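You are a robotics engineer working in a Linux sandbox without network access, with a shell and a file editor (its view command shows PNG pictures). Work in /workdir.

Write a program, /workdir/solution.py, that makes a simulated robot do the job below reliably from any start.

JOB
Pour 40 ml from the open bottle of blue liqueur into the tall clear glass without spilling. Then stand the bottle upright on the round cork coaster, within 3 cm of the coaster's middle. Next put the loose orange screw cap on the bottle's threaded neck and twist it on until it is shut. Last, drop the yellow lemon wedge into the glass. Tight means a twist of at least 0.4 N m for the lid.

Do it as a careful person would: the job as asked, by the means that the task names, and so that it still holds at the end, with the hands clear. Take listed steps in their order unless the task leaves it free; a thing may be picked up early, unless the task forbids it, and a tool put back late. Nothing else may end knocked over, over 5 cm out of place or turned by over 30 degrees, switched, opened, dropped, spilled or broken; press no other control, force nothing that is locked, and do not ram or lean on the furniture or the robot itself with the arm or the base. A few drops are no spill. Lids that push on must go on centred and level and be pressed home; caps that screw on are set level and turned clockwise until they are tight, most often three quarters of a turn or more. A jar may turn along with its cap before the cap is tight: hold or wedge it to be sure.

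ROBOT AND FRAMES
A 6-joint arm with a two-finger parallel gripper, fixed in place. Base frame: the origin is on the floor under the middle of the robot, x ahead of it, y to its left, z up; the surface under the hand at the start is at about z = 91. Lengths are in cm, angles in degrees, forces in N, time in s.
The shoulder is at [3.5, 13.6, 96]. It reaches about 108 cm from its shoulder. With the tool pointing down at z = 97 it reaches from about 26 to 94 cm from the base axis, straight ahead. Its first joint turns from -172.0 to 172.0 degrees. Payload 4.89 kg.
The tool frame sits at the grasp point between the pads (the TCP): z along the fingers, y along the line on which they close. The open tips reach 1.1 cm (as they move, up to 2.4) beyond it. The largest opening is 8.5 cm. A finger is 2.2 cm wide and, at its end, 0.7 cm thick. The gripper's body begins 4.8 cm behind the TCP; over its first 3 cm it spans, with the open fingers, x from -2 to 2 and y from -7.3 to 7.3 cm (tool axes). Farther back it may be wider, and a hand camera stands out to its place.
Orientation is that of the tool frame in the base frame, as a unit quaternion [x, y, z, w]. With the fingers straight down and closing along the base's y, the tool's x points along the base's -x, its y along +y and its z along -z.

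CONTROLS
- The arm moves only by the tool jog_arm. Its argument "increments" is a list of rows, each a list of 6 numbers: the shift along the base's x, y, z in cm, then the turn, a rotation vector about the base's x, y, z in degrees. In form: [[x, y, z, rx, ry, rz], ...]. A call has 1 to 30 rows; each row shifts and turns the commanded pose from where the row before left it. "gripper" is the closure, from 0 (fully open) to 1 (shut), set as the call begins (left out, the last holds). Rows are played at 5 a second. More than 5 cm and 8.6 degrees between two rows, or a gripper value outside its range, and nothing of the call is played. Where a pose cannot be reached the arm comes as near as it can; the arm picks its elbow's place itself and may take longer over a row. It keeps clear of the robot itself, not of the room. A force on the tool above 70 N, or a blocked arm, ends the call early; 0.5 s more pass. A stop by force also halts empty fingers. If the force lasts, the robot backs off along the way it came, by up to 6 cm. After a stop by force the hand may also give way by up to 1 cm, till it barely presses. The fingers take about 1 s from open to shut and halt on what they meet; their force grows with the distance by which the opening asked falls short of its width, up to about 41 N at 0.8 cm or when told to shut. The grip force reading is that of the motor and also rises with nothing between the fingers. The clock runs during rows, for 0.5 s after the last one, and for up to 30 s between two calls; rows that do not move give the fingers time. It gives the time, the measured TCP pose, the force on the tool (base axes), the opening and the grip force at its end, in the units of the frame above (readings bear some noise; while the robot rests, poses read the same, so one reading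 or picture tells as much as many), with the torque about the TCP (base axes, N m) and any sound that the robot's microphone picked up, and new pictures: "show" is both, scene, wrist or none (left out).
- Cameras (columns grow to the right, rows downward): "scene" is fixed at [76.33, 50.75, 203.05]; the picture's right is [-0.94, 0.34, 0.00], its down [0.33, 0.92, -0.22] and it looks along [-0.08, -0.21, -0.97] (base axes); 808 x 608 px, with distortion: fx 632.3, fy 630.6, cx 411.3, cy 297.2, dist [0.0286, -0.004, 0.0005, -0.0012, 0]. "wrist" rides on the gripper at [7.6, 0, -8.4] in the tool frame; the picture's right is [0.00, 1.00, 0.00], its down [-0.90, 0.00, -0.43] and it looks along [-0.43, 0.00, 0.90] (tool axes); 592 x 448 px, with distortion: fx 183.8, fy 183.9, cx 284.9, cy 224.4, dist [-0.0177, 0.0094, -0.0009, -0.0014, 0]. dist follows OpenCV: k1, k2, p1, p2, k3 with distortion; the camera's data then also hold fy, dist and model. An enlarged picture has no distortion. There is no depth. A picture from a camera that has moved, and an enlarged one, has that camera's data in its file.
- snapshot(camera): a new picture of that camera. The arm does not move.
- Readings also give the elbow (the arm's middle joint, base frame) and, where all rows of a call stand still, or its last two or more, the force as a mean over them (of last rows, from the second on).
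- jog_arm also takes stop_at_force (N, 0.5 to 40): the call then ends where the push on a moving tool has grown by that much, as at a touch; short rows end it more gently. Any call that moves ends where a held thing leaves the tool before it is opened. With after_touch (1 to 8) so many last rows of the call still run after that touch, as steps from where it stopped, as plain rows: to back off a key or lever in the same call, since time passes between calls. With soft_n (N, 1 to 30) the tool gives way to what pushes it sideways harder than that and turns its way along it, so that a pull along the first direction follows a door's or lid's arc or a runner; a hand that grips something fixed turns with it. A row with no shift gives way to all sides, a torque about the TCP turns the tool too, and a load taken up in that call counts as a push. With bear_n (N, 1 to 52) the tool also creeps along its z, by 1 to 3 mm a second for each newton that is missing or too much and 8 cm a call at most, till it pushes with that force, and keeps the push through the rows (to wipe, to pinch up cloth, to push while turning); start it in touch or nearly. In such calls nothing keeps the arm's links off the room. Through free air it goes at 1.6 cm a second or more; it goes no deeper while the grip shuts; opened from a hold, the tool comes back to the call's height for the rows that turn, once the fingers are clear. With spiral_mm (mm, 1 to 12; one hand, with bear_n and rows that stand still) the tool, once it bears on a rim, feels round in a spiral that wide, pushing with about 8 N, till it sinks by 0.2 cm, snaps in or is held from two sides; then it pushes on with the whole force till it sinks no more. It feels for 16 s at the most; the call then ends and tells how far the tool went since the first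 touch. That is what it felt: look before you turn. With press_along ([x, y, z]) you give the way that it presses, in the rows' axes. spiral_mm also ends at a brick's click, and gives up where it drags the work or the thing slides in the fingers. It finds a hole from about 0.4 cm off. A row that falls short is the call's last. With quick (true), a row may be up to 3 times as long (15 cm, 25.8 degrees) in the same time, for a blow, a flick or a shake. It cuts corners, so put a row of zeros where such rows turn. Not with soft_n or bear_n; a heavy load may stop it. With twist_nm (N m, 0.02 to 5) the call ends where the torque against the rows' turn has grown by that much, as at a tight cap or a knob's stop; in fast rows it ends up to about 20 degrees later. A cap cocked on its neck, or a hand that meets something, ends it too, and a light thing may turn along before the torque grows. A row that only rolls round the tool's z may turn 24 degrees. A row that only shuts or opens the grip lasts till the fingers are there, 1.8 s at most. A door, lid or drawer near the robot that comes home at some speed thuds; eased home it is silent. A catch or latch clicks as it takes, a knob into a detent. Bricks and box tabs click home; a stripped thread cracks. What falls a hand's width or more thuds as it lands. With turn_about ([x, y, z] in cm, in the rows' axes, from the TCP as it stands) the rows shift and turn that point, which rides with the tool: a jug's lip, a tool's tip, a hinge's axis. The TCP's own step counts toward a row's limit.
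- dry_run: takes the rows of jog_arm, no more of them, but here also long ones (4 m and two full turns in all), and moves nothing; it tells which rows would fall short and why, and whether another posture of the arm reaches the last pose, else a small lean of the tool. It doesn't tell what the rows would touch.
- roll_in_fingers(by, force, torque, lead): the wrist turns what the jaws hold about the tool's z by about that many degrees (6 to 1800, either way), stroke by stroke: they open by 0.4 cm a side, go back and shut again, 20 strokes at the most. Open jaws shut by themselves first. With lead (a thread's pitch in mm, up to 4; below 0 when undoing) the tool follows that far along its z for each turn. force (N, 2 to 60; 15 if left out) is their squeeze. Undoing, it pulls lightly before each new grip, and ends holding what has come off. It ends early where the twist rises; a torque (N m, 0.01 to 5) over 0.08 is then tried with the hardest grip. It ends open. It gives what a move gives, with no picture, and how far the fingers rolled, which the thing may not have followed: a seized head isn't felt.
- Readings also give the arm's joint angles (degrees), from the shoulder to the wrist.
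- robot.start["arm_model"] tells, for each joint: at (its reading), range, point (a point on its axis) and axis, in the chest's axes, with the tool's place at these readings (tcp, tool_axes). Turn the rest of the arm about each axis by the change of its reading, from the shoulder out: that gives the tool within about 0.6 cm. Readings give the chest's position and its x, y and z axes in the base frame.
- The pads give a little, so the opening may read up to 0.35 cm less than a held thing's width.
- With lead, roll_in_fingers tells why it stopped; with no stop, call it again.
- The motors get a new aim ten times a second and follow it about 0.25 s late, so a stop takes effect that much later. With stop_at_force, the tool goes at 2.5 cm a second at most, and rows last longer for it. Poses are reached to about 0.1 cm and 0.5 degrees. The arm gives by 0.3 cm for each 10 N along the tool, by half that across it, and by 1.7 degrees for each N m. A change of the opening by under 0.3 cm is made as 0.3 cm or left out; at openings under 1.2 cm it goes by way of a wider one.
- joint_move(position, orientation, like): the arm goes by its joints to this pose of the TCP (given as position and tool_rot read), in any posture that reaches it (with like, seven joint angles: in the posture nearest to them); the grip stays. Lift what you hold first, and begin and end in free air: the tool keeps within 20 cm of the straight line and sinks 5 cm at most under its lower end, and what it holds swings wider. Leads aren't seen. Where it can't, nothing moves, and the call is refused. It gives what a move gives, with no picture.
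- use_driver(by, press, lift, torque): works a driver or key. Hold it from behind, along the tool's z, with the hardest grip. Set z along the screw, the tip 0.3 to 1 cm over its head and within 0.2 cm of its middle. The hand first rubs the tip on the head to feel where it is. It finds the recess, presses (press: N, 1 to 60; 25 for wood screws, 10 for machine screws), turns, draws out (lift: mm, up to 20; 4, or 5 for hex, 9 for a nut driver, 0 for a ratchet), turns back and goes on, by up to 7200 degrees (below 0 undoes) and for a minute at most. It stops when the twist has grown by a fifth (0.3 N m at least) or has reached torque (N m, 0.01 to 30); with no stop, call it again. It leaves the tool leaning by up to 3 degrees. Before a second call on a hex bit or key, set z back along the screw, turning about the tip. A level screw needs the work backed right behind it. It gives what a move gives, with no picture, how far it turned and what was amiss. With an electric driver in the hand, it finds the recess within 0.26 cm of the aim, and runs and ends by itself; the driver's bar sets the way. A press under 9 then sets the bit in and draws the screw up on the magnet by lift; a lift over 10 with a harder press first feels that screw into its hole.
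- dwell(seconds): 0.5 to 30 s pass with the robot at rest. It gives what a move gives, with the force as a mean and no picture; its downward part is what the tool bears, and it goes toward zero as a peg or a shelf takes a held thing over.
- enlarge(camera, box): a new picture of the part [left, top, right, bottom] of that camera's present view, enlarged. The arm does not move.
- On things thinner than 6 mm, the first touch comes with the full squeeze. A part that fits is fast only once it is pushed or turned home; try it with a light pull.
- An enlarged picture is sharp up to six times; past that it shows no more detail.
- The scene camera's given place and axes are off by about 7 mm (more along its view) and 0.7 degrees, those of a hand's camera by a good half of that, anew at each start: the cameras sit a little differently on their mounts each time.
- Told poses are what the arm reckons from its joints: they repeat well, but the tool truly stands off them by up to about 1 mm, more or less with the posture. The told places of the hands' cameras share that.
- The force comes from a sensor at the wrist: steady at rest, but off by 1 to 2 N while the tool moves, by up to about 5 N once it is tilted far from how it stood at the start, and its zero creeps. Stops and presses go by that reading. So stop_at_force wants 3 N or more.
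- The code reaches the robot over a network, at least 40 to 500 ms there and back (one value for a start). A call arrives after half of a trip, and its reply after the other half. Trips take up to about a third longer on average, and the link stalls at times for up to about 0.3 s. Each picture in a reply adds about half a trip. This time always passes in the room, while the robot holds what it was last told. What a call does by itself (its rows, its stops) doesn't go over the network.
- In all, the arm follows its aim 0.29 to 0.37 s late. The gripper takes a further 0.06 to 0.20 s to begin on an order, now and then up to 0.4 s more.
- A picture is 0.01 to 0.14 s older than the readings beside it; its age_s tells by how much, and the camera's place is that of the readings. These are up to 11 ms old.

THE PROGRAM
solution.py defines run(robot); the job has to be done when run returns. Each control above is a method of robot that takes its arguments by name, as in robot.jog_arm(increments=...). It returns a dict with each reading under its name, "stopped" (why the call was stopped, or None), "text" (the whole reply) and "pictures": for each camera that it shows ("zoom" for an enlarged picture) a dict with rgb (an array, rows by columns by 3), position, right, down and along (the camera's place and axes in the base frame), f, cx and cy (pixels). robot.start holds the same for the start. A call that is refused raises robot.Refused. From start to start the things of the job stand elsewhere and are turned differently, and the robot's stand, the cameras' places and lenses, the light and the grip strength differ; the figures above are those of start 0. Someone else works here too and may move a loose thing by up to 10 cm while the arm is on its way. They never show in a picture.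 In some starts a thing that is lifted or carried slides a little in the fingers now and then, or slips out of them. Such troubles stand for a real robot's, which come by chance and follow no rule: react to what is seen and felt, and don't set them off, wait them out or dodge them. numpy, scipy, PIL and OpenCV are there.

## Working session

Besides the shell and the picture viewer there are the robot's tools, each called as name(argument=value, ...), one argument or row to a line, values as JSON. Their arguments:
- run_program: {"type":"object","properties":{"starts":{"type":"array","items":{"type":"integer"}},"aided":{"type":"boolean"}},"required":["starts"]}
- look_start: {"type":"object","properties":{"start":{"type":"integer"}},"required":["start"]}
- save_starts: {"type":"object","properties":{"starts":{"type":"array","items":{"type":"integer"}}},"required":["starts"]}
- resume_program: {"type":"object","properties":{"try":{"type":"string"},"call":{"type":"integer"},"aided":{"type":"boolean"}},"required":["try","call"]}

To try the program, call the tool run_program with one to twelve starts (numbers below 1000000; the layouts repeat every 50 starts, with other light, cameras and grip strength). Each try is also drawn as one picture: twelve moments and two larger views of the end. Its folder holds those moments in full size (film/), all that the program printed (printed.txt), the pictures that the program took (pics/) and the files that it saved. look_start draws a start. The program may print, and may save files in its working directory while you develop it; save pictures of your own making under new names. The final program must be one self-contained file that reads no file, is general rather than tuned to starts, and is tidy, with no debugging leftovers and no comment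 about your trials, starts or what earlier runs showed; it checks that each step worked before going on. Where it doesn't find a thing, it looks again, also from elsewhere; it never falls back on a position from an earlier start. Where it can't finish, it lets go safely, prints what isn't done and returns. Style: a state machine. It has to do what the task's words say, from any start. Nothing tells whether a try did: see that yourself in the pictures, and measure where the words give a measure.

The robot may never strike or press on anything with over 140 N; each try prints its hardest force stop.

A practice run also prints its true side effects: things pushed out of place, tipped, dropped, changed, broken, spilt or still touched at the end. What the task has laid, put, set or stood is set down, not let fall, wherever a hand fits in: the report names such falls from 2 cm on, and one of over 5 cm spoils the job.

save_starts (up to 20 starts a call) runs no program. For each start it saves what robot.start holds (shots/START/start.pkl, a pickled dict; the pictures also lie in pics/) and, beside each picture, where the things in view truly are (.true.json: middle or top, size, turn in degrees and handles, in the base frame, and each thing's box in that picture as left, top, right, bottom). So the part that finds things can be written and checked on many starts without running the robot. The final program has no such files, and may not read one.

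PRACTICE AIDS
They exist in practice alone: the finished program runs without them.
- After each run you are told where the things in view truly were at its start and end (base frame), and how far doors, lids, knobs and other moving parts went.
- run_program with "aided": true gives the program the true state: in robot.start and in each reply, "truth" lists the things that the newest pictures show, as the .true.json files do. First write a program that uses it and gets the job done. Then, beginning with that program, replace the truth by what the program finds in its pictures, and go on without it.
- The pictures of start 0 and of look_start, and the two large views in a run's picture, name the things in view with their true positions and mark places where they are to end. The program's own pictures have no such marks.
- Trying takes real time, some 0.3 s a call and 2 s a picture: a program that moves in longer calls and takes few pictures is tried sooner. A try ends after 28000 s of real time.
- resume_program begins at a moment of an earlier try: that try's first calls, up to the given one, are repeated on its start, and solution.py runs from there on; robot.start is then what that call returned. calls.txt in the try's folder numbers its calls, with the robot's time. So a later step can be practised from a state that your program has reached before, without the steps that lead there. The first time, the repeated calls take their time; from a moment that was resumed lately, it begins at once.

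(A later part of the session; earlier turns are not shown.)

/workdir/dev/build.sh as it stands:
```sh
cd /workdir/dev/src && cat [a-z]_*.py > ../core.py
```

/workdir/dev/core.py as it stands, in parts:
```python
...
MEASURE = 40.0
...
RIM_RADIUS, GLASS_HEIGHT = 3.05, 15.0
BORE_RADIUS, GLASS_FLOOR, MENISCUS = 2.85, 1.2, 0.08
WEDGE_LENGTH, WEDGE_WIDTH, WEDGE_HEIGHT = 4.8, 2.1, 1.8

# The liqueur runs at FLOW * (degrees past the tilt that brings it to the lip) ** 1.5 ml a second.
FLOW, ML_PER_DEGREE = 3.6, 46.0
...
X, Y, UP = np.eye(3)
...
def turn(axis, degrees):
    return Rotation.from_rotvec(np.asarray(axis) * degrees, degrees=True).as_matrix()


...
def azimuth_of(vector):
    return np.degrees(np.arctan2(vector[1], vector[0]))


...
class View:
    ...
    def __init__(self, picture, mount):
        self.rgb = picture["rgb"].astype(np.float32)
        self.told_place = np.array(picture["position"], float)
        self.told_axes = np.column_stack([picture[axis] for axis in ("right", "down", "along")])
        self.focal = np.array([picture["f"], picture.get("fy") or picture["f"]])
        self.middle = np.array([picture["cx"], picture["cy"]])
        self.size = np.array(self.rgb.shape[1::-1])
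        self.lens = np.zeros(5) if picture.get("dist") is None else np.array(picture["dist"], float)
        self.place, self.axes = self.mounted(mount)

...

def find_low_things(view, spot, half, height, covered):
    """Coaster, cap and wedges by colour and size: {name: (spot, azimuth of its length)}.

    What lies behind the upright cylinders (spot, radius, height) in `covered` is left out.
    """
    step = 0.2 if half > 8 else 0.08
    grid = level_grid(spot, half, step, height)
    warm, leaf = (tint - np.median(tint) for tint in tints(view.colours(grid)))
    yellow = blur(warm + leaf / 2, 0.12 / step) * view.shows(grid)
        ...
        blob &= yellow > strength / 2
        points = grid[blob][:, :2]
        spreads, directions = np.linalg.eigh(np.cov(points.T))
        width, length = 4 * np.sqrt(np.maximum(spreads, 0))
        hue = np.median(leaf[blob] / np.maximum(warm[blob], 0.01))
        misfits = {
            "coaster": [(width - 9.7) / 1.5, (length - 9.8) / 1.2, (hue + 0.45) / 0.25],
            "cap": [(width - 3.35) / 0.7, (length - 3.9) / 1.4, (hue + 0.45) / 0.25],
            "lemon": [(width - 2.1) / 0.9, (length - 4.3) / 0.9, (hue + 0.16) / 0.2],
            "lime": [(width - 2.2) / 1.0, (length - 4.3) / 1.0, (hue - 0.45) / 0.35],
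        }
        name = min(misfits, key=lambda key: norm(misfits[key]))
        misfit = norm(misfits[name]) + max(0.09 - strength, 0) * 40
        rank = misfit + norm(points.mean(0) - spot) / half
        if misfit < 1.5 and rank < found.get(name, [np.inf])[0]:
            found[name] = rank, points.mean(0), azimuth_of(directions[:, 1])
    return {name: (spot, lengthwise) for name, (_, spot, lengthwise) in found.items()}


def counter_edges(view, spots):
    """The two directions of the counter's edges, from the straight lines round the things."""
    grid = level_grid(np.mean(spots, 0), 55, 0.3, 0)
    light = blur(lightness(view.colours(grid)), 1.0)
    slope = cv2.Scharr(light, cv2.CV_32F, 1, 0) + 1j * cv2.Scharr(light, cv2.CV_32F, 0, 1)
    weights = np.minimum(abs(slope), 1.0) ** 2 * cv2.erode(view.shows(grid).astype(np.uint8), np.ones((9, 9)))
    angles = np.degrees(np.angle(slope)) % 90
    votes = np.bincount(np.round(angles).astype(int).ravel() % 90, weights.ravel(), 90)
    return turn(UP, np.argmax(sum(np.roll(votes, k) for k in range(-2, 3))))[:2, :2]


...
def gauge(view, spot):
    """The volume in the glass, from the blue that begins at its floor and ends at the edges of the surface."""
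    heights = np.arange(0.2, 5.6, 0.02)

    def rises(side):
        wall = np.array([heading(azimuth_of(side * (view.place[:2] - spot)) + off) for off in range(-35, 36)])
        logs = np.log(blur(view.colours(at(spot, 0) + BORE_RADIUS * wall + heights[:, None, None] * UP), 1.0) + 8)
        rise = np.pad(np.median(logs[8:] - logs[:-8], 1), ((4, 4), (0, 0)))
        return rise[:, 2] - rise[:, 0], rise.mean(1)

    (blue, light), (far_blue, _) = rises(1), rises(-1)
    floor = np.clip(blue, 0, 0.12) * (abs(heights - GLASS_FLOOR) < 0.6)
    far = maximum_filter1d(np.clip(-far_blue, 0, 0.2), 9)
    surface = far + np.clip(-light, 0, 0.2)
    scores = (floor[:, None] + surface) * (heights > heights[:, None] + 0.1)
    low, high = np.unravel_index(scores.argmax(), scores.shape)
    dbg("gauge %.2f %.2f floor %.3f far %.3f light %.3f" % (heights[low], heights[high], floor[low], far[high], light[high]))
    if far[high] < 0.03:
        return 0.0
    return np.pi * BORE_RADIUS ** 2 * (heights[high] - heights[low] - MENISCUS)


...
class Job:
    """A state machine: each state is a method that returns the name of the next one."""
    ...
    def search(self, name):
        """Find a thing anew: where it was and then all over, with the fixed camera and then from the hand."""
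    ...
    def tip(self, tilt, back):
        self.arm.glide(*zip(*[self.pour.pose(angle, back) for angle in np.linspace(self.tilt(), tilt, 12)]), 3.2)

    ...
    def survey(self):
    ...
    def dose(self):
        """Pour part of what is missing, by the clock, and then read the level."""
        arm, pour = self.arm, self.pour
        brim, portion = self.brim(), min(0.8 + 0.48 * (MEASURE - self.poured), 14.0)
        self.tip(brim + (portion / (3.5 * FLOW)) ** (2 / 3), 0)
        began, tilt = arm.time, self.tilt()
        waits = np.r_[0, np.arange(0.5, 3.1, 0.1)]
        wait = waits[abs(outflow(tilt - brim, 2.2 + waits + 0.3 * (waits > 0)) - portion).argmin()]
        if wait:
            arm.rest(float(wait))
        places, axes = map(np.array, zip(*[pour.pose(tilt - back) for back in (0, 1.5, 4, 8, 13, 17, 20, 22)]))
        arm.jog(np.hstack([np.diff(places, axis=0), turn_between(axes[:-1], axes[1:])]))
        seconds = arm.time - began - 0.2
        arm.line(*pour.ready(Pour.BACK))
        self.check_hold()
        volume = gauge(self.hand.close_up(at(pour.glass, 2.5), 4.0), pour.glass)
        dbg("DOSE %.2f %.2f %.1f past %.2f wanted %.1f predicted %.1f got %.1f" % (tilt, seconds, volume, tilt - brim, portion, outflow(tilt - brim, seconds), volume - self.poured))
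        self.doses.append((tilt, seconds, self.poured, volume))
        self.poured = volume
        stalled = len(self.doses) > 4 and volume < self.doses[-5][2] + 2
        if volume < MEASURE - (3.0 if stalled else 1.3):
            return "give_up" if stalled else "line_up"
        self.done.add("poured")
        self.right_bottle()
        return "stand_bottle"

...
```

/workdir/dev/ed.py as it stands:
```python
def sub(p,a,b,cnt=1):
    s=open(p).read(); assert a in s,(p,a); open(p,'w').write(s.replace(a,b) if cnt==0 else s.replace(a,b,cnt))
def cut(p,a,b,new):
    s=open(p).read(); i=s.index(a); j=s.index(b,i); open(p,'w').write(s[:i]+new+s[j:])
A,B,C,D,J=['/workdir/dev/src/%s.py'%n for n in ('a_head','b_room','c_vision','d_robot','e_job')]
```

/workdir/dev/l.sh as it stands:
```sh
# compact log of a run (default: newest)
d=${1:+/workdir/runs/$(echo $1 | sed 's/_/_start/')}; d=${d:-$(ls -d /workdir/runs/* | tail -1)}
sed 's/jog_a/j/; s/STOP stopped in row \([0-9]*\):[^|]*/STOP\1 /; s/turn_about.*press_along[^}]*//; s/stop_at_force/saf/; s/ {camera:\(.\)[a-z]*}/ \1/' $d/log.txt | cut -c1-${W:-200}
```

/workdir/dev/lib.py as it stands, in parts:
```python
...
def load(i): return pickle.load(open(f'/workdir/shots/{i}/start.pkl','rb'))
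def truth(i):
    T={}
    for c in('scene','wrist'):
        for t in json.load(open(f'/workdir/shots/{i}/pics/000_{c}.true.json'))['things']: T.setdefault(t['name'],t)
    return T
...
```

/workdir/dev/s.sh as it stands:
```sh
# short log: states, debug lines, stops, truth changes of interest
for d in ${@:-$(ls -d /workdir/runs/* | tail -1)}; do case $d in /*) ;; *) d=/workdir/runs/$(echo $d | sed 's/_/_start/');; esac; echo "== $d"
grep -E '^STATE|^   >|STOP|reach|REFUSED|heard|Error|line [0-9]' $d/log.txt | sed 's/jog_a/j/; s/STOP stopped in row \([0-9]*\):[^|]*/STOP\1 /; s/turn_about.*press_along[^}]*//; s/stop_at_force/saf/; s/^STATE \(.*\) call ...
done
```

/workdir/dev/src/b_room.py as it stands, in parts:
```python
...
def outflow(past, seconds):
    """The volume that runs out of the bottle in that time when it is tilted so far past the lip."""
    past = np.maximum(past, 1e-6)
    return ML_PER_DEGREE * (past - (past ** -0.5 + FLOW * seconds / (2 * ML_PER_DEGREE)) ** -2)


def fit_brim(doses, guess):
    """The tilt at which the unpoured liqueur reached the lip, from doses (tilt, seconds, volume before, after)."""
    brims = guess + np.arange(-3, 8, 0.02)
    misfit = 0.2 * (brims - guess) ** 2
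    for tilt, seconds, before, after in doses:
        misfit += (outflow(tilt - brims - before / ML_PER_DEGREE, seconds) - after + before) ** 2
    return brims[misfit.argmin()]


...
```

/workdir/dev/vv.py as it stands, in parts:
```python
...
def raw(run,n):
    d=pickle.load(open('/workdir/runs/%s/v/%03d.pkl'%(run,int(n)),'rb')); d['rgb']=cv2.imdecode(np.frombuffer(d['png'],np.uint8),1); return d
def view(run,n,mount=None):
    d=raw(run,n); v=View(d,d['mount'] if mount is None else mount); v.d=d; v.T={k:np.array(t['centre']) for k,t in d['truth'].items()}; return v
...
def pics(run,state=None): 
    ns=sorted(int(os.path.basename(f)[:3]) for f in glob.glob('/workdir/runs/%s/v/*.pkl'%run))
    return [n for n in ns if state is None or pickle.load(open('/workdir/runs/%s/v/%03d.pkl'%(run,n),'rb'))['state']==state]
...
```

```bash
cd /workdir/dev; cat > q.sh <<'E'
# very short log: only what needs attention
for d in $(ls -d /workdir/runs/${1}_*); do echo "== ${d##*/}: $(grep '^STATE' $d/log.txt | awk '{print $2}' | grep -v line_up | uniq -c | awk '{printf "%s%s ",$2,($1>1?"x"$1:"")}' | sed 's/survey calibrate //; s/take_bottle aim dose/pour/; s/stand_bottle take_cap set_cap tighten_cap/CAP/; s/take_lemon drop_lemon/LEMON/')"
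echo "   ml: $(grep DOSE $d/log.txt | awk '{printf "%s ",$5}') $(grep twists $d/log.txt | sed 's/.*twists//; s/ 0\.0[0-9]*//g; s/-0\.0[0-9]*//g; s/  */ /g; s/\(\.[0-9][0-9]\)[0-9]*/\1/g' | tr '\n' ' ') $(grep '> yellow' $d/log.txt | cut -c6-17 | tr '\n' ' ')"
grep -E "TROUBLE|MOVED|> moved|SLID|> search|REFUSED|Error|None|hardest.*STOP|force on the tool passe" $d/log.txt | grep -v "search coaster\|SLID lemon \[ *-1[0-9]" | sed 's/^ *> //; s/  */ /g' | cut -c1-130 | head -${N:-12}; done
E
sh q.sh 044; X='gauge\|line up\|DOSE\|STOP[0-9]\|search coaster\|found coaster' W=150 sh s.sh 044_122 | sed -n '/tighten/,$p' | head -30
```

```text
== 044_start107: take_lemon shift_lemon pourx7 CAP LEMON 
   ml: 6.1 22.5 32.2 33.2 33.7 36.7 39.8   [0. 0.36 0.49 0.39 0.5 0.49] proud   yellow 0.101 
SLID bottle [ 2.91 0.13 -0.53] tilt 0 call 95
SLID lemon [15.32 0.3 3.58] tilt 116 call 151
== 044_start122: draw_coaster take_lemonx12 shift_lemon pourx10 CAP give_up 
   ml: 1.5 13.8 20.4 23.5 32.7 32.7 35.2 34.7 38.3 39.8   [0. 0.39 0.45 0.55] proud   
MOVED coaster [81.9 28.9 91.3] [78. 27.4 91.3] tilt 0 hand [83.26, 29.41, 93.49]
lemon None 150.3591821363886 [96.9, 23.4, 91.9] 151.0 lean 28.000000000000007
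search lemon
lemon None 150.5805918742213 [96.9, 23.4, 91.9] 151.0 lean 27.999999999999996
search lemon
lemon None 150.20713877975075 [96.9, 23.4, 91.9] 151.0 lean 27.999999999999968
search lemon
lemon None 149.9268558767892 [96.9, 23.4, 91.9] 151.0 lean 27.999999999999996
search lemon
lemon None 150.41574956377812 [96.9, 23.4, 91.9] 151.0 lean 27.999999999999968
search lemon
lemon None 151.2658634909368 [96.9, 23.4, 91.9] 151.0 lean 27.999999999999996
== 044_start131: take_lemon shift_lemon pourx7 CAP LEMON 
   ml: 0.0 0.0 28.1 30.1 31.1 38.3 39.8   [0. 0.5 0.49] proud   yellow 0.046 
SLID lemon [14.68 -0.53 6.01] tilt 116 call 148
@tighten_cap 215 > capped [77.54 26.92] [77.7, 27.0, 120.7] 0
> twists [0.   0.03 0.03 0.02 0.03 0.01 0.04 0.39 0.45 0.55] proud -0.060
> capped [77.35 26.59] [77.4, 26.7, 120.5] 0
@give_up 236
```

```bash
cd /workdir/dev; grep -h "DOSE\|gauge" ../runs/044_start131/log.txt | head -8;  grep -h "DOSE" ../runs/044_start122/log.txt; python -c "
from vv import *
print(pics('044_start131','dose'),pics('044_start122','take_lemon'),pics('044_start122','dose'))"; grep "> lemon" ../runs/044_start122/log.txt | tail -2
```

```text
   > gauge 1.20 5.10 floor 0.004 far 0.006 light -0.013
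   > DOSE 85.05 5.60 0.0 past 0.95 wanted 14.0 predicted 14.0 got 0.0
   > gauge 1.26 1.38 floor 0.118 far 0.001 light -0.090
   > DOSE 86.24 3.70 0.0 past 1.19 wanted 14.0 predicted 14.0 got 0.0
   > gauge 1.08 2.26 floor 0.055 far 0.164 light -0.161
   > DOSE 87.39 4.70 28.1 past 1.19 wanted 14.0 predicted 16.7 got 28.1
   > gauge 1.04 2.30 floor 0.057 far 0.160 light -0.164
   > DOSE 86.67 5.80 30.1 past 0.32 wanted 6.5 predicted 3.2 got 2.0
   > DOSE 82.46 6.70 1.5 past 0.93 wanted 14.0 predicted 15.5 got 1.5
   > DOSE 83.16 5.80 13.8 past 0.84 wanted 14.0 predicted 12.2 got 12.2
   > DOSE 83.42 5.80 20.4 past 0.84 wanted 13.4 predicted 12.1 got 6.6
   > DOSE 83.38 5.80 23.5 past 0.52 wanted 10.2 predicted 6.3 got 3.1
   > DOSE 83.53 5.80 32.7 past 0.53 wanted 8.7 predicted 6.4 got 9.2
   > DOSE 83.38 5.80 32.7 past 0.24 wanted 4.3 predicted 2.1 got 0.0
   > DOSE 83.51 5.80 35.2 past 0.35 wanted 4.3 predicted 3.6 got 2.6
   > DOSE 83.44 5.80 34.7 past 0.20 wanted 3.1 predicted 1.6 got -0.5
   > DOSE 83.63 4.80 38.3 past 0.39 wanted 3.3 predicted 3.6 got 3.6
   > DOSE 83.35 5.80 39.8 past 0.03 wanted 1.6 predicted 0.1 got 1.5
[48, 55, 62, 69, 76, 83, 90] [20, 23, 25, 26, 29, 31, 32, 35, 37, 38, 41, 43, 44, 47, 49, 50, 53, 55, 56, 59, 61, 62, 65, 67, 68, 71, 73, 74, 77, 79, 80, 83, 85, 86, 89] [124, 131, 138, 145, 152, 159, 166, 173, 180, 187]
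   > lemon None 150.0282885864052 [96.9, 23.4, 91.9] 151.0 lean 27.999999999999996
   > lemon [96.95 23.2 ] 155.72587421043775 [96.9, 23.4, 91.9] 151.0 lean 27.999999999999996
```

```bash
cd /workdir/dev; python vv.py 3 330 044_131:48,55,62 044_122:23,124,89
```

```text
(no output)
```

View /workdir/dev/m.jpg

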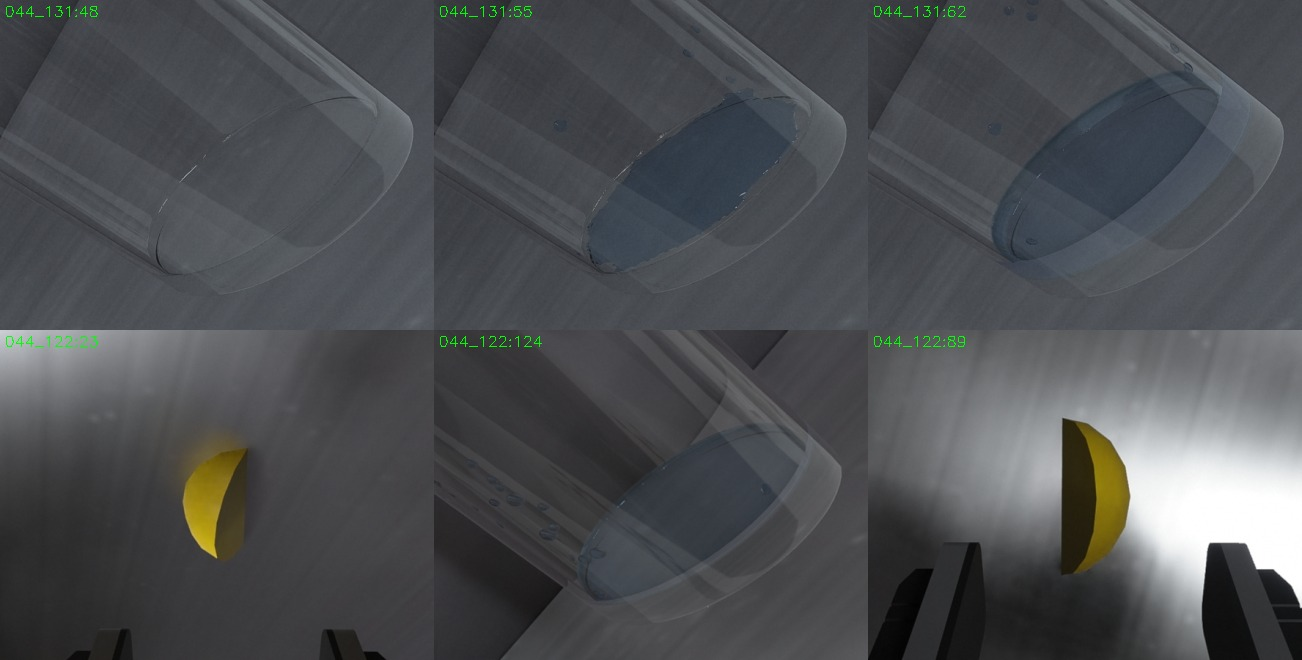

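```bash
cd /workdir/dev; cat > t12.py <<'E'
from vv import *
import core,re
src=open('core.py').read(); i=src.index('def find_low_things'); j=src.index('def counter_edges')
exec(src[i:j].replace("        name = min(misfits","        LOG.append((width,length,hue,strength,points.mean(0),azimuth_of(directions[:,1])))\n        name = min(misfits"),core.__dict__)
for r in sorted(os.path.basename(x) for x in glob.glob('/workdir/runs/0[34]*') if os.path.isdir(x+'/v')):
    seen=0
    for n in pics(r,'take_lemon'):
        d=raw(r,n)
        if d['rgb'].shape[1]==808 or norm(np.array(d['position'])-d['tool'][0])>15 or 'lemon' not in d['truth'] or seen>1: continue
        v=view(r,n); core.LOG=[]; f=core.find_low_things(v,v.T['lemon'][:2],6.4,0.3,[]); seen+=1
        b=min(core.LOG,key=lambda l:norm(l[4]-v.T['lemon'][:2]),default=None)
        if b: print(r,n,'lemon' in f,'w%.1f l%.1f hue%.2f s%.2f'%b[:4],(b[4]-v.T['lemon'][:2])@turn(UP,d['truth']['lemon']['yaw'])[:2,:2],'dyaw %.0f'%((b[5]-d['truth']['lemon']['yaw']+90)%180-90),'obl %.0f'%np.degrees(np.arctan2(norm(v.place[:2]-v.T['lemon'][:2]),v.place[2]-91.9)))
E
python t12.py
```

```text
031_start1 140 True w2.0 l4.8 hue-0.20 s0.30 [-0.12 -0.12] dyaw 0 obl 28
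031_start1 145 False w3.1 l7.3 hue-0.22 s0.31 [4.61 0.07] dyaw 6 obl 26
031_start2 149 True w2.0 l4.9 hue-0.20 s0.32 [-0.09 -0.25] dyaw 2 obl 24
031_start2 154 False w3.1 l7.3 hue-0.21 s0.34 [-4.8  -0.36] dyaw -2 obl 24
031_start3 163 True w2.1 l4.9 hue-0.22 s0.29 [-0.08 -0.15] dyaw 1 obl 26
031_start3 168 False w2.6 l7.2 hue-0.26 s0.24 [-4.88 -0.18] dyaw -5 obl 25
037_start4 98 True w2.0 l4.7 hue-0.19 s0.35 [-0.13 -0.06] dyaw 1 obl 25
039_start7 112 True w2.3 l4.6 hue-0.19 s0.27 [-0.11 -0.31] dyaw 1 obl 23
039_start7 125 False w2.2 l5.8 hue-0.18 s0.28 [-0.2  -0.28] dyaw -4 obl 50
041_start18 143 True w2.0 l4.5 hue-0.20 s0.35 [ 0.03 -0.25] dyaw 1 obl 3
041_start8 118 True w2.0 l5.1 hue-0.17 s0.34 [ 0.02 -0.28] dyaw 1 obl 37
041_start9 88 True w2.0 l4.7 hue-0.19 s0.35 [-0.22 -0.08] dyaw 1 obl 26
042_start107 16 True w2.0 l4.6 hue-0.21 s0.29 [-0.1 -0.1] dyaw 0 obl 13
042_start107 142 True w2.1 l5.0 hue-0.17 s0.27 [-0.02 -0.21] dyaw -1 obl 28
042_start117 123 True w2.0 l4.8 hue-0.19 s0.36 [-0.11 -0.01] dyaw 1 obl 24
042_start122 16 True w1.8 l4.4 hue-0.20 s0.34 [-0.11  0.15] dyaw 5 obl 2
042_start122 135 True w1.9 l4.7 hue-0.20 s0.37 [0.1  0.04] dyaw -0 obl 26
042_start128 148 True w2.0 l5.2 hue-0.19 s0.36 [ 0.12 -0.08] dyaw 0 obl 37
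042_start131 15 True w2.0 l4.5 hue-0.19 s0.35 [-0.2  -0.07] dyaw 1 obl 11
042_start131 28 True w2.0 l4.5 hue-0.18 s0.37 [-0.29 -0.02] dyaw 1 obl 13
042_start148 139 True w2.0 l4.8 hue-0.19 s0.34 [-0.05 -0.19] dyaw 1 obl 25
043_start107 15 True w2.0 l5.5 hue-0.20 s0.32 [ 0.09 -0.05] dyaw 0 obl 44
043_start128 141 True w2.0 l5.2 hue-0.19 s0.36 [ 0.13 -0.05] dyaw 0 obl 37
043_start131 15 True w2.0 l4.5 hue-0.18 s0.35 [-0.27 -0.15] dyaw 1 obl 9
044_start107 16 True w2.0 l4.6 hue-0.20 s0.30 [-0.16 -0.06] dyaw 1 obl 7
044_start107 143 True w2.0 l4.9 hue-0.19 s0.34 [-0.03 -0.06] dyaw -0 obl 26
044_start122 23 False w1.6 l5.7 hue-0.17 s0.35 [0.21 0.31] dyaw -6 obl 51
044_start122 29 False w1.6 l5.7 hue-0.17 s0.35 [0.23 0.31] dyaw -6 obl 51
044_start131 15 True w2.0 l4.5 hue-0.18 s0.35 [-0.28 -0.12] dyaw 2 obl 9
044_start131 139 True w2.0 l5.0 hue-0.20 s0.31 [-0.08 -0.15] dyaw 0 obl 26
```

```bash
cd /workdir/dev; python - <<'E'
from ed import *
sub(C,'(length - 4.3) / 0.9, (hue + 0.16) / 0.2]','(length - 4.7) / 1.2, (hue + 0.17) / 0.2]')
sub(C,'(length - 4.3) / 1.0, (hue - 0.45)','(length - 4.5) / 1.2, (hue - 0.45)')
sub(C,'''    if far[high] < 0.03:
        return 0.0
    return np.pi * BORE_RADIUS ** 2 * (heights[high] - heights[low] - MENISCUS)
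''','''    if far[high] < 0.03:
        return FILM if floor.max() > 0.04 else 0.0
    return max(np.pi * BORE_RADIUS ** 2 * (heights[high] - heights[low] - MENISCUS), FILM)
''')
sub(A,'''BORE_RADIUS, GLASS_FLOOR, MENISCUS = 2.85, 1.2, 0.08
''','''BORE_RADIUS, GLASS_FLOOR, MENISCUS = 2.85, 1.2, 0.08
FILM = 3.5  # the volume that just covers the glass's floor
''')
E
sh build.sh; python t12.py | grep False; cat > t7.py <<'E'
import sys,time,pickle; sys.path.insert(0,'/workdir/dev')
from lib import load,truth; import core; from core import *
np.set_printoptions(precision=1,suppress=True,linewidth=200)
L=pickle.load(open('low.pkl','rb')); core.dbg=lambda *a:0
class R: pass
for i in range(100):
    r=R(); r.start=load(i); job=Job(r); job.search=lambda n: print(i,'search',n); T=truth(i); job.survey(); S=job.seen
    E={n:S[n]-T[m]['centre'][:2] for n,m in (('bottle','blue curacao bottle'),('glass','tall glass'),('coaster','coaster'),('lemon','lemon wedge')) if n in S}
    off=E.get('coaster',0); E.update({n:S[n]-L[i].get(n,L[(i+50)%100].get(n)) for n in('cap','lime') if n in S})
    bad={n:e-off for n,e in E.items() if norm(e-off)>1.2}
    if bad or 'lime' not in S: print(i,bad,list(S))
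E
time python t7.py
```

```text
031_start1 145 False w3.1 l7.3 hue-0.22 s0.31 [4.61 0.07] dyaw 6 obl 26
031_start2 154 False w3.1 l7.3 hue-0.21 s0.34 [-4.8  -0.36] dyaw -2 obl 24
031_start3 168 False w2.6 l7.2 hue-0.26 s0.24 [-4.88 -0.18] dyaw -5 obl 25
17 search cap
27 search cap
45 {} ['bottle', 'glass', 'coaster', 'cap', 'lemon']
47 {'lemon': array([-0.8,  0.9])} ['bottle', 'glass', 'coaster', 'cap', 'lemon', 'lime']
74 {} ['bottle', 'glass', 'coaster', 'cap', 'lemon']
real	1m51.412s
user	2m21.110s
sys	0m11.872s
```

run_program(
  starts=[100,101,102,103,105,106,110,111],
  aided=true,
)

```text
start 100: the program ran to its end; ended at 383 s after 167 calls; force stops 0; side effects: none; picture: runs/045_start100/film.png
truly, at the start (base frame, cm): blue curacao bottle middle [72.6, 54.7, 105.9], turned 104.0 degrees; tall glass middle [84.8, 40.5, 98.5], turned -53.0 degrees; coaster middle [70.2, 26.2, 91.3], turned -139.0 degrees; lemon wedge middle [102.6, -4.5, 91.9], turned 110.0 degrees
truly, at the end (base frame, cm): blue curacao bottle middle [70.2, 26.5, 106.5], turned 75.0 degrees; tall glass middle [84.8, 40.5, 98.5], turned -53.0 degrees; coaster middle [70.2, 26.3, 91.3], turned -142.0 degrees; lemon wedge middle [84.5, 41.0, 93.1], turned 126.0 degrees; lid middle [70.2, 26.5, 120.5], turned 36.0 degrees
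truly, parts that move: top bar sink unit drawer slides from 0 (shut) to 475 (open) mm: 0 at the start, 0 to 0 on the way, 0 at the end; second bar sink unit drawer slides from 0 (shut) to 475 (open) mm: 0 at the start, 0 to 0 on the way, 0 at the end
Done, with 45 ml in the glass.

start 101: the program ran to its end; ended at 359 s after 172 calls; force stops 0; side effects: none; picture: runs/045_start101/film.png
truly, at the start (base frame, cm): blue curacao bottle middle [53.3, 46.3, 105.9], turned -65.0 degrees; tall glass middle [69.2, 2.6, 98.5], turned -24.0 degrees; coaster middle [68.8, 21.0, 91.3], turned 4.0 degrees; lemon wedge middle [72.4, -16.9, 91.9], turned -38.0 degrees
truly, at the end (base frame, cm): blue curacao bottle middle [68.3, 20.7, 106.5], turned -133.0 degrees; tall glass middle [69.2, 2.6, 98.5], turned -24.0 degrees; coaster middle [68.8, 21.0, 91.3], turned -3.0 degrees; lid middle [68.3, 20.7, 120.5], turned -57.0 degrees; lime wedge middle [83.3, -1.7, 91.9], turned -135.0 degrees
truly, parts that move: top bar sink unit drawer slides from 0 (shut) to 475 (open) mm: 0 at the start, 0 to 0 on the way, 0 at the end; second bar sink unit drawer slides from 0 (shut) to 475 (open) mm: 0 at the start, 0 to 0 on the way, 0 at the end
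Done, with 40 ml in the glass.

start 102: the program ran to its end; ended at 382 s after 186 calls; force stops 0; side effects: none; picture: runs/045_start102/film.png
truly, at the start (base frame, cm): blue curacao bottle middle [65.1, 57.6, 105.9], turned -161.0 degrees; tall glass middle [86.8, -2.9, 98.5], turned 151.0 degrees; coaster middle [58.6, 33.6, 91.3], turned 8.0 degrees; lemon wedge middle [58.6, -2.0, 91.9], turned -143.0 degrees; lid middle [46.0, 5.0, 92.2], turned 180.0 degrees
truly, at the end (base frame, cm): blue curacao bottle middle [58.2, 32.8, 106.5], turned 164.0 degrees; tall glass middle [86.8, -2.9, 98.5], turned 151.0 degrees; coaster middle [58.6, 33.5, 91.3], turned 3.0 degrees; lime wedge middle [66.8, -20.2, 91.9], turned 180.0 degrees
truly, parts that move: top bar sink unit drawer slides from 0 (shut) to 475 (open) mm: 0 at the start, 0 to 0 on the way, 0 at the end; second bar sink unit drawer slides from 0 (shut) to 475 (open) mm: 0 at the start, 0 to 0 on the way, 0 at the end
Done, with 39 ml in the glass.

start 103: the program ran to its end; ended at 406 s after 155 calls; force stops 0; side effects: none; picture: runs/045_start103/film.png
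truly, at the start (base frame, cm): blue curacao bottle middle [51.4, 47.9, 105.9], turned 116.0 degrees; tall glass middle [74.0, 28.1, 98.5], turned 41.0 degrees; coaster middle [59.0, 27.4, 91.3], turned 139.0 degrees; lemon wedge middle [75.2, 6.8, 91.9], turned 52.0 degrees
truly, at the end (base frame, cm): blue curacao bottle middle [59.9, 27.5, 106.5], turned 58.0 degrees; tall glass middle [74.0, 28.1, 98.5], turned 41.0 degrees; coaster middle [59.0, 27.5, 91.3], turned 135.0 degrees; lemon wedge middle [73.8, 27.3, 93.2], turned -149.0 degrees; lid middle [59.9, 27.5, 120.5], turned 84.0 degrees
truly, parts that move: top bar sink unit drawer slides from 0 (shut) to 475 (open) mm: 0 at the start, 0 to 0 on the way, 0 at the end; second bar sink unit drawer slides from 0 (shut) to 475 (open) mm: 0 at the start, 0 to 0 on the way, 0 at the end
Done, with 40 ml in the glass.

start 105: the program ran to its end; ended at 393 s after 180 calls; force stops 0; side effects: none; picture: runs/045_start105/film.png
truly, at the start (base frame, cm): blue curacao bottle middle [41.8, 77.6, 105.9], turned 167.0 degrees; tall glass middle [45.0, 32.1, 98.5], turned 127.0 degrees; coaster middle [44.3, 57.9, 91.3], turned -19.0 degrees; lemon wedge middle [68.1, 36.5, 91.9], turned -91.0 degrees
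truly, at the end (base frame, cm): blue curacao bottle middle [44.2, 57.3, 106.5], turned 116.0 degrees; tall glass middle [45.0, 32.1, 98.5], turned 127.0 degrees; coaster middle [44.4, 58.0, 91.3], turned -25.0 degrees
truly, parts that move: top bar sink unit drawer slides from 0 (shut) to 475 (open) mm: 0 at the start, 0 to 0 on the way, 0 at the end; second bar sink unit drawer slides from 0 (shut) to 475 (open) mm: 0 at the start, 0 to 0 on the way, 0 at the end
Done, with 40 ml in the glass.

start 106: the program ran to its end; ended at 327 s after 160 calls; force stops 0; side effects: none; picture: runs/045_start106/film.png
truly, at the start (base frame, cm): blue curacao bottle middle [38.5, 51.3, 105.9], turned -42.0 degrees; tall glass middle [70.1, 29.0, 98.5], turned 133.0 degrees; coaster middle [54.8, 35.9, 91.3], turned -30.0 degrees; lemon wedge middle [81.5, 12.2, 91.9], turned 0.0 degrees
truly, at the end (base frame, cm): blue curacao bottle middle [54.0, 35.6, 106.5], turned -162.0 degrees; tall glass middle [70.1, 29.0, 98.5], turned 133.0 degrees; coaster middle [54.8, 35.8, 91.3], turned -38.0 degrees; lemon wedge middle [69.5, 28.2, 93.3], turned 76.0 degrees; lid middle [54.0, 35.6, 120.5], turned -2.0 degrees
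truly, parts that move: top bar sink unit drawer slides from 0 (shut) to 475 (open) mm: 0 at the start, 0 to 0 on the way, 0 at the end; second bar sink unit drawer slides from 0 (shut) to 475 (open) mm: 0 at the start, 0 to 0 on the way, 0 at the end
Done, with 39 ml in the glass.

start 110: the program ran to its end; ended at 276 s after 128 calls; force stops 0; side effects: none; picture: runs/045_start110/film.png
truly, at the start (base frame, cm): blue curacao bottle middle [42.3, 40.6, 105.9], turned -154.0 degrees; tall glass middle [88.2, 12.8, 98.5], turned -51.0 degrees; coaster middle [67.4, 35.9, 91.3], turned -126.0 degrees; lemon wedge middle [85.4, 25.5, 91.9], turned 66.0 degrees
truly, at the end (base frame, cm): blue curacao bottle middle [66.5, 35.3, 106.5], turned -167.0 degrees; tall glass middle [88.2, 12.8, 98.5], turned -51.0 degrees; coaster middle [67.4, 35.8, 91.3], turned -131.0 degrees; lemon wedge middle [87.5, 12.2, 93.3], turned 78.0 degrees; lid middle [66.5, 35.2, 120.5], turned 75.0 degrees
truly, parts that move: top bar sink unit drawer slides from 0 (shut) to 475 (open) mm: 0 at the start, 0 to 0 on the way, 0 at the end; second bar sink unit drawer slides from 0 (shut) to 475 (open) mm: 0 at the start, 0 to 0 on the way, 0 at the end
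Done, with 39 ml in the glass.

start 111: the program ran to its end; ended at 60 s after 36 calls; force stops 0; side effects: none; picture: runs/045_start111/film.png
truly, at the start (base frame, cm): blue curacao bottle middle [57.8, 48.0, 105.9], turned -88.0 degrees; tall glass middle [74.0, 32.3, 98.5], turned -110.0 degrees; coaster middle [46.2, 27.7, 91.3], turned 71.0 degrees; lemon wedge middle [65.8, 7.7, 91.9], turned 131.0 degrees
truly, at the end (base frame, cm): blue curacao bottle middle [57.8, 48.0, 105.9], turned -88.0 degrees; tall glass middle [74.0, 32.3, 98.5], turned -110.0 degrees; coaster middle [46.2, 27.7, 91.3], turned 71.0 degrees; lemon wedge middle [65.8, 7.7, 91.9], turned 131.0 degrees; lid middle [60.8, 18.4, 92.2], turned -135.0 degrees
truly, parts that move: top bar sink unit drawer slides from 0 (shut) to 475 (open) mm: 0 at the start, 0 to 0 on the way, 0 at the end; second bar sink unit drawer slides from 0 (shut) to 475 (open) mm: 0 at the start, 0 to 0 on the way, 0 at the end
Not done: pour the measure; stand the bottle on the coaster; put the cap on; twist the cap tight; drop the lemon wedge into the glass
```

```bash
cd /workdir/dev; sh q.sh 045
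```

```text
== 045_start100: pourx6 CAP take_lemonx6 drop_lemon 
   ml: 3.5 10.2 23.5 28.1 34.7 44.9   [0. 0.48 0.49] proud -0.10  yellow 0.177 
SLID bottle [-0.85 -0.04 -0.01] tilt 64 call 67
SLID bottle [-0.83 -0.2 0.31] tilt 0 call 78
lemon None 109.59425698604454 [102.6, -4.5, 91.9] 110.0 lean 42.0
search lemon
lemon None 109.82266533794576 [102.6, -4.5, 91.9] 110.0 lean 42.0
search lemon
lemon None 108.72229179416969 [102.6, -4.5, 91.9] 110.0 lean 42.0
search lemon
lemon None 109.67602346017371 [102.6, -4.5, 91.9] 110.0 lean 42.0
search lemon
lemon None 108.89729448608082 [102.6, -4.5, 91.9] 110.0 lean 42.0
search lemon
== 045_start101: pourx12 CAP LEMON 
   ml: 0.0 7.7 30.1 30.6 36.2 35.2 36.7 37.3 38.3 38.3 37.3 39.8   [0. 0.44 0.43 0.45 0.53] proud -0.10  yellow 0.100 
SLID bottle [ 2.2 -0.02 -0.1 ] tilt 63 call 97
== 045_start102: pourx8 stand_bottle take_cap set_cap take_cap set_cap take_cap set_cap tighten_cap LEMON 
   ml: 29.6 33.7 34.7 36.7 37.3 37.3 38.3 39.3   [0. 0.43 0.53 0.51] proud -0.24  yellow 0.090 
SLID bottle [ 2.92 -0.16 0.48] tilt 84 call 33
SLID bottle [ 2.45 -0.13 0.23] tilt 62 call 50
SLID bottle [ 2.18 -0.17 0.1 ] tilt 83 call 59
SLID bottle [ 1.53 -0.16 0.01] tilt 62 call 68
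SLID bottle [ 1.04 0.1 -0.01] tilt 1 call 83
SLID cap [-0. 0.01 1.09] tilt 0 call 104
SLID cap [ 0.01 -0.07 1.23] tilt 0 call 121
SLID cap [-0.01 -0.04 0.84] tilt 0 call 122
SLID cap [-0.03 -0.02 0.54] tilt 0 call 126
SLID cap [-0.13 -0.03 1.04] tilt 0 call 127
glass None [86.8, -2.9, 98.5]
search glass
== 045_start103: pourx7 stand_bottle take_cap set_cap take_cap set_cap tighten_cap LEMON 
   ml: 4.6 24.5 30.1 32.7 37.8 37.8 39.8   [0. 0.55 0.51] proud -0.21  yellow 0.172 
SLID bottle [2.33 0.04 0.38] tilt 63 call 30
SLID bottle [1.74 0.12 0.41] tilt 84 call 74
SLID bottle [ 0.7 -0.06 0.21] tilt 3 call 79
SLID bottle [ 0.61 -0.12 0.94] tilt 0 call 83
SLID cap [-0.12 0.03 1.23] tilt 0 call 100
SLID cap [-0.13 -0.04 0.69] tilt 1 call 103
SLID cap [-0.1 -0.01 1.05] tilt 0 call 105
== 045_start105: pourx5 stand_bottle take_cap set_cap take_cap set_cap take_cap set_cap take_cap set_cap tighten_cap LEMON 
   ml: 4.6 16.3 27.6 33.2 40.3   [0. 0.4 0.41 0.47 0.45] proud   yellow 0.130 
SLID bottle [ 2.58 0.08 -0.26] tilt 65 call 44
SLID bottle [ 1.7 -0.01 -0.37] tilt 2 call 65
SLID bottle [ 1.66 -0.01 0.11] tilt 0 call 68
SLID cap [-0.15 -0.08 1.22] tilt 1 call 85
SLID cap [-0.13 -0.01 1.28] tilt 0 call 120
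== 045_start106: pourx10 CAP LEMON 
   ml: 3.5 6.1 25.5 27.0 29.6 31.6 34.7 37.3 37.8 38.8   [0. 0.43 0.42 0.45 0.43 0.47] proud -0.14  yellow 0.044 
== 045_start110: pourx5 CAP LEMON 
   ml: 5.6 26.0 28.6 33.7 38.8   [0. 0.38 0.44 0.49] proud -0.10  yellow 0.184 
SLID bottle [ 2.08 0.04 -0.3 ] tilt 63 call 30
SLID bottle [ 1.22 0.04 -0.34] tilt 63 call 38
SLID bottle [ 0.93 0. -0.46] tilt 63 call 59
SLID bottle [ 0.6 0.04 -0.42] tilt 63 call 61
SLID bottle [ 0.41 0.07 -1.18] tilt 0 call 72
SLID cap [0.07 0.02 1.34] tilt 0 call 89
== 045_start111: survey calibratex6 give_up 
   ml:   
```

```bash
cd /workdir/dev; for s in 100 101 106; do grep -h "DOSE\|SLID bottle" ../runs/045_start$s/log.txt | sed 's/wanted/w/; s/predicted/p/; s/^ *> //' | head -8; echo; done; W=150 sh l.sh 045_100 | sed -n '/#5[6-9] /,/#7[0-3] /p' | head -32;  X=zzz sh s.sh 045_111 | head -8
```

```text
DOSE 84.74 6.00 3.5 past 0.70 w 14.0 p 9.7 got 3.5
DOSE 85.79 3.60 10.2 past 1.31 w 14.0 p 15.6 got 6.7
DOSE 86.19 5.90 23.5 past 0.97 w 14.0 p 15.0 got 13.3
DOSE 86.40 4.50 28.1 past 0.83 w 8.7 p 9.8 got 4.6
DOSE 86.29 6.00 34.7 past 0.52 w 6.5 p 6.4 got 6.6
SLID bottle [-0.85 -0.04 -0.01] tilt 64 call 67
DOSE 86.25 6.10 44.9 past 0.34 w 3.3 p 3.5 got 10.2
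SLID bottle [-0.83 -0.2   0.31] tilt 0 call 78

DOSE 84.67 4.20 0.0 past 1.14 w 14.0 p 14.5 got 0.0
DOSE 86.04 3.20 7.7 past 1.39 w 14.0 p 15.5 got 7.7
DOSE 86.21 5.70 30.1 past 0.86 w 14.0 p 12.3 got 22.5
DOSE 85.87 5.70 30.6 past 0.37 w 5.5 p 3.8 got 0.5
DOSE 86.39 2.00 36.2 past 0.82 w 5.3 p 4.8 got 5.6
DOSE 85.76 5.60 35.2 past 0.09 w 2.6 p 0.5 got -1.0
DOSE 85.92 5.60 36.7 past 0.25 w 3.1 p 2.2 got 1.5
DOSE 86.11 3.20 37.3 past 0.40 w 2.4 p 2.6 got 0.5

DOSE 84.45 4.70 3.5 past 1.03 w 14.0 p 13.7 got 3.5
DOSE 85.17 4.70 6.1 past 1.04 w 14.0 p 13.9 got 2.6
DOSE 85.64 5.50 25.5 past 0.73 w 14.0 p 9.6 got 19.4
DOSE 85.44 5.40 27.0 past 0.45 w 7.8 p 4.8 got 1.5
DOSE 85.46 5.50 29.6 past 0.37 w 7.0 p 3.7 got 2.6
DOSE 85.35 5.40 31.6 past 0.19 w 5.8 p 1.4 got 2.0
DOSE 85.98 1.90 34.7 past 0.77 w 4.8 p 4.2 got 3.1
DOSE 85.77 2.90 37.3 past 0.50 w 3.3 p 3.3 got 2.6

  #56 dwell {seconds:1.4} t114.2 p[91.67,27.52,108.34] F[5.27,-0.3,-17.99] T[0.98,-0.75,0.4] g7.22 
  #57 j7 t116.6 p[91.7,27.54,108.22] F[6.0,0.6,-17.0] T[0.98,-0.62,0.36] g7.22  |bottle 91.9,27.0,108.0 y80 t64
  #58 j9 t119.4 p[77.42,20.19,108.33] F[6.1,0.4,-17.3] T[1.0,-0.66,0.37] g7.22  |bottle 77.7,19.7,108.0 y81 t64
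  #59 enlar w 
   > gauge 0.96 2.14 floor 0.085 far 0.171 light -0.202
   > DOSE 86.40 4.50 28.1 past 0.83 wanted 8.7 predicted 9.8 got 4.6
STATE line_up call 59
  #60 j9 t122.6 p[91.67,27.53,108.26] F[5.2,-0.8,-17.7] T[1.01,-0.7,0.47] g7.22  |bottle 91.9,27.0,108.0 y81 t64
  #61 enlar s 
   > line up [84.96 40.6 ] [84.8, 40.5, 98.5] [ 0.   -0.    0.02]
STATE dose call 61
  #62 j8 t125.8 p[91.72,27.51,108.43] F[5.7,0.2,-17.3] T[0.93,-0.69,0.38] g7.22  |bottle 92.0,26.9,108.4 y40 t86
  #63 dwell {seconds:3.0} t129.6 p[91.72,27.51,108.42] F[5.72,0.13,-17.15] T[0.92,-0.67,0.4] g7.22 
  #64 j7 t132.0 p[91.74,27.51,108.38] F[5.6,-0.4,-17.7] T[1.03,-0.7,0.45] g7.22  |bottle 92.0,27.0,108.1 y81 t64
  #65 j9 t134.8 p[77.41,20.25,108.3] F[5.6,0.1,-17.1] T[0.99,-0.63,0.37] g7.22  |bottle 77.6,19.8,108.0 y81 t63
  #66 enlar w 
   > gauge 0.90 2.34 floor 0.086 far 0.170 light -0.208
   > DOSE 86.29 6.00 34.7 past 0.52 wanted 6.5 predicted 6.4 got 6.6
STATE line_up call 66
  #67 j9 t138.2 p[91.67,27.47,108.31] F[4.6,0.0,-16.7] T[0.94,-0.54,0.34] g7.14  |bottle 92.0,26.8,107.9 y86 t64
   > SLID bottle [-0.85 -0.04 -0.01] tilt 64 call 67
  #68 enlar s 
   > line up [85.   40.59] [84.8, 40.5, 98.5] [-0.2  -0.   -0.57]
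STATE dose call 68
  #69 j8 t141.4 p[91.58,27.74,108.4] F[6.4,-0.9,-17.5] T[0.9,-0.74,0.52] g7.14  |bottle 92.0,27.0,108.3 y42 t86
  #70 dwell {seconds:3.0} t145.2 p[91.59,27.74,108.38] F[6.38,-0.69,-17.38] T[0.91,-0.74,0.47] g7.14 
== /workdir/runs/045_start111
@survey 0 @calibrate 0 > search coaster
> found coaster [45.85 26.14] [46.2, 27.7, 91.3]
@calibrate 6 > search coaster
> found coaster [45.86 26.13] [46.2, 27.7, 91.3]
@calibrate 12 > search coaster
> found coaster [45.86 26.14] [46.2, 27.7, 91.3]
@calibrate 18 > search coaster
```

```bash
cd /workdir/dev; cat > d1.py <<'E'
import glob,re,numpy as np,sys
from scipy.optimize import least_squares
np.set_printoptions(precision=2,suppress=True,linewidth=200)
R=[]
for f in sorted(glob.glob('/workdir/runs/0[4-9]*/log.txt')):
    t=open(f).read(); D=[];slid=0
    for l in t.split('\n'):
        if 'SLID bottle' in l: slid=1
        m=re.search(r'DOSE (\S+) (\S+) (\S+) past',l)
        if m: D.append([*map(float,m.groups()),slid])
    if len(D)>2: R.append((f.split('/')[3],float(re.search(r'weight (\S+)',t)[1]),np.array(D)))
def out(past,T,F,M,n):
    past=np.maximum(past,1e-6); return M*(past-(past**(1-n)+(n-1)*F*T/M)**(1/(1-n)))
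def pred(p,b,W,D):
    F,M,n,t0,dM=p; M=M+dM*(W-10.3); V0=np.r_[0,D[:-1,2]]
    return out(D[:,0]-b-V0/M,D[:,1]+t0,F,M,n),D[:,2]-V0
if __name__=='__main__':
  S=[r for r in R if not r[2][:,3].any()]; print(len(R),len(S))
  for free in ([],[0,1],[0,1,2],[0,1,2,3],[0,1,2,3,4]):
    p0=np.array([3.6,46,1.5,0,0.])
    def res(x):
        p=p0.copy(); p[free]=x[:len(free)]; e=[]
        for b,(n,W,D) in zip(x[len(free):],S):
            a,g=pred(p,b,W,D); e.append((g-a)/(1.2+0.1*(a+g)/2))
        return np.concatenate(e)
    f=least_squares(res,np.r_[p0[free],[D[-1,0]-1.2 for n,W,D in S]]); p=p0.copy(); p[free]=f.x[:len(free)]
    print(p,'rms %.2f'%np.sqrt((f.fun**2).mean()),len(f.fun))
  for b,(n,W,D) in zip(f.x[5:],S):
    a,g=pred(p,b,W,D); print(n[:3],n[9:],'W%.1f b%.2f'%(W,b-83+1.6*(W-10.4)),' '.join('%.0f/%.0f'%z for z in zip(g,a)))
E
python d1.py
```

```text
19 10
[ 3.6 46.   1.5  0.   0. ] rms 0.96 73
[ 4.12 48.49  1.5   0.    0.  ] rms 0.95 73
[ 0.66 46.24  3.73  0.    0.  ] rms 0.91 73
[ 0.53 45.78  3.83  0.31  0.  ] rms 0.91 73
[ 0.45 48.1   4.02  0.21 -7.94] rms 0.90 73
041 8 W9.6 b0.86 0/0 17/19 9/7 5/6 7/6 2/1
042 107 W10.8 b-0.37 8/7 12/12 7/9 8/7 1/3 4/2
042 117 W10.8 b-0.19 5/4 11/11 11/11 8/7 2/3 3/3 4/2
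042 122 W11.1 b-0.34 2/4 13/18 18/13 2/0 5/3
042 128 W10.3 b0.72 0/0 9/9 17/17 3/4 7/6 0/1 2/2 2/2
042 131 W9.5 b0.66 0/0 5/2 11/9 11/12 4/7 6/6 4/3
044 107 W10.8 b-0.35 6/6 16/18 10/9 1/1 0/2 3/2 3/2
044 122 W11.3 b0.12 2/1 12/9 7/8 3/5 9/6 0/2 2/3 -0/2 4/3 2/1
044 131 W9.7 b1.07 0/0 0/2 28/29 2/2 1/2 7/4 2/0
045 106 W10.1 b0.44 4/0 3/5 19/14 2/3 3/3 2/1 3/4 3/3 0/1 1/2
```

```bash
cd /workdir/dev; cat > d2.py <<'E'
import glob,re,numpy as np
from scipy.optimize import brentq
from d1 import out
np.set_printoptions(precision=2,suppress=True,linewidth=200)
A=[]
for f in sorted(glob.glob('/workdir/runs/04[2-9]*/log.txt')):
    t=open(f).read(); D=[];V=0
    for l in t.split('\n'):
        m=re.search(r'DOSE (\S+) (\S+) (\S+) past (\S+) wanted (\S+)',l)
        if m:
            tilt,T,V1,past,w=map(float,m.groups()); g=V1-V
            if g>2.4 and V1>6: D.append((tilt-V/46-brentq(lambda p: out(p,T,3.6,46,1.5)-g,0,5),past-(w/12.6)**(2/3),T,g,V))
            V=V1
    if len(D)>2:
        D=np.array(D); print(f.split('/')[3][-3:],'S' if 'SLID bottle' in t else ' ',D[:,0]-D[:,0].mean(),D[:,3]); D[:,0]-=D[:,0].mean(); D[:,0]*=np.sqrt(len(D)/(len(D)-1)); A.append(D)
A=np.vstack(A); print(A.std(0),np.corrcoef(A.T)[0])
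X=np.c_[A[:,1:3],A[:,4],np.ones(len(A))]; c=np.linalg.lstsq(X,A[:,0],rcond=None)[0]; print(c*100,(A[:,0]-X@c).std())
E
python d2.py
```

```text
107   [-0.02  0.01  0.16 -0.01 -0.13] [ 8.2 12.2  7.2  8.1  3.6]
117   [ 0.03  0.03 -0.    0.09 -0.14] [10.7 10.7  7.7  2.6  3.5]
122 S [ 0.22 -0.17 -0.05] [12.8 17.9  5.1]
128   [ 0.06 -0.1   0.11 -0.07] [ 9.2 17.3  3.1  6.6]
131   [-0.02  0.03  0.19 -0.03 -0.18] [10.7 11.2  4.1  6.1  3.6]
148 S [-0.01  0.26 -0.09 -0.16] [16.3  8.2 11.7  5.1]
128 S [ 0.04  0.01  0.09 -0.03 -0.11] [13.3 14.3  5.6  5.1  3. ]
107 S [ 0.1  -0.01  0.01 -0.08 -0.02] [ 6.1 16.4  9.7  3.   3.1]
122 S [-0.19  0.11  0.15 -0.14  0.06  0.01] [12.3  6.6  3.1  9.2  2.5  3.6]
100 S [-0.09 -0.    0.32  0.07 -0.3 ] [ 6.7 13.3  4.6  6.6 10.2]
101 S [ 0.3  -0.17 -0.07 -0.05] [ 7.7 22.4  5.6  2.5]
103 S [-0.09  0.04  0.02  0.03] [19.9  5.6  2.6  5.1]
105 S [ 0.07  0.08  0.14 -0.29] [11.7 11.3  5.6  7.1]
106   [ 0.19 -0.29  0.    0.09  0.01] [ 2.6 19.4  2.6  3.1  2.6]
110 S [-0.08  0.05  0.16 -0.12] [20.4  2.6  5.1  5.1]
[ 0.15  0.18  1.3   5.1  12.8 ] [ 1.    0.04  0.05 -0.3  -0.19]
[22.91  2.88 -0.17 -8.8 ] 0.14249979035695665
```

```bash
cd /workdir/dev; python - <<'E'
from ed import *
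sub(J,'''        self.tip(brim + (portion / (3.5 * FLOW)) ** (2 / 3), 0)''','''        self.tip(brim + (portion / (2.5 * FLOW)) ** (2 / 3), 0)''')
sub(J,'''np.r_[0, np.arange(0.5, 3.1, 0.1)]''','''np.r_[0, np.arange(0.5, 1.3, 0.1)]''')
sub(J,'''min(0.8 + 0.48 * (MEASURE - self.poured), 14.0)''','''min(1.0 + 0.46 * (MEASURE - self.poured), 13.0)''')
sub(B,'''    for tilt, seconds, before, after in doses:
        misfit += (outflow(tilt - brims - before / ML_PER_DEGREE, seconds) - after + before) ** 2
''','''    for tilt, seconds, before, after in doses:
        expected, got = outflow(tilt - brims - before / ML_PER_DEGREE, seconds), after - before
        misfit = 0.75 * misfit + ((expected - got) / (1 + 0.05 * (expected + abs(got)))) ** 2
''')
E
python -c "
from vv import *
print(pics('045_start111')[:5],pics('045_start100','take_lemon')[:3])"; W=130 sh l.sh 045_111 | head -12
```

```text
[2, 4, 6, 8, 10] [120, 124, 126]
STATE survey call 0
STATE calibrate call 0
  #1 j13 t5.8 p[48.34,23.77,112.01] F[-0.3,0.5,0.3] T[-0.08,-0.05,-0.01] g8.52  |cap 60.8,18.4,92.2 y-135 t0
  #2 enlar w 
  #3 j8 t8.5 p[46.02,25.32,98.0] F[0.3,0.0,-0.1] T[-0.01,0.03,0.01] g8.52 
  #4 enlar w 
   > search coaster
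  #5 j11 t12.1 p[40.85,23.8,131.02] F[0.1,0.1,-0.2] T[-0.02,0.01,0.0] g8.52 
  #6 enlar s 
   > found coaster [45.85 26.14] [46.2, 27.7, 91.3]
STATE calibrate call 6
  #7 j8 t15.2 p[48.3,23.91,111.99] F[0.0,0.1,0.1] T[-0.02,0.0,0.01] g8.52 
```

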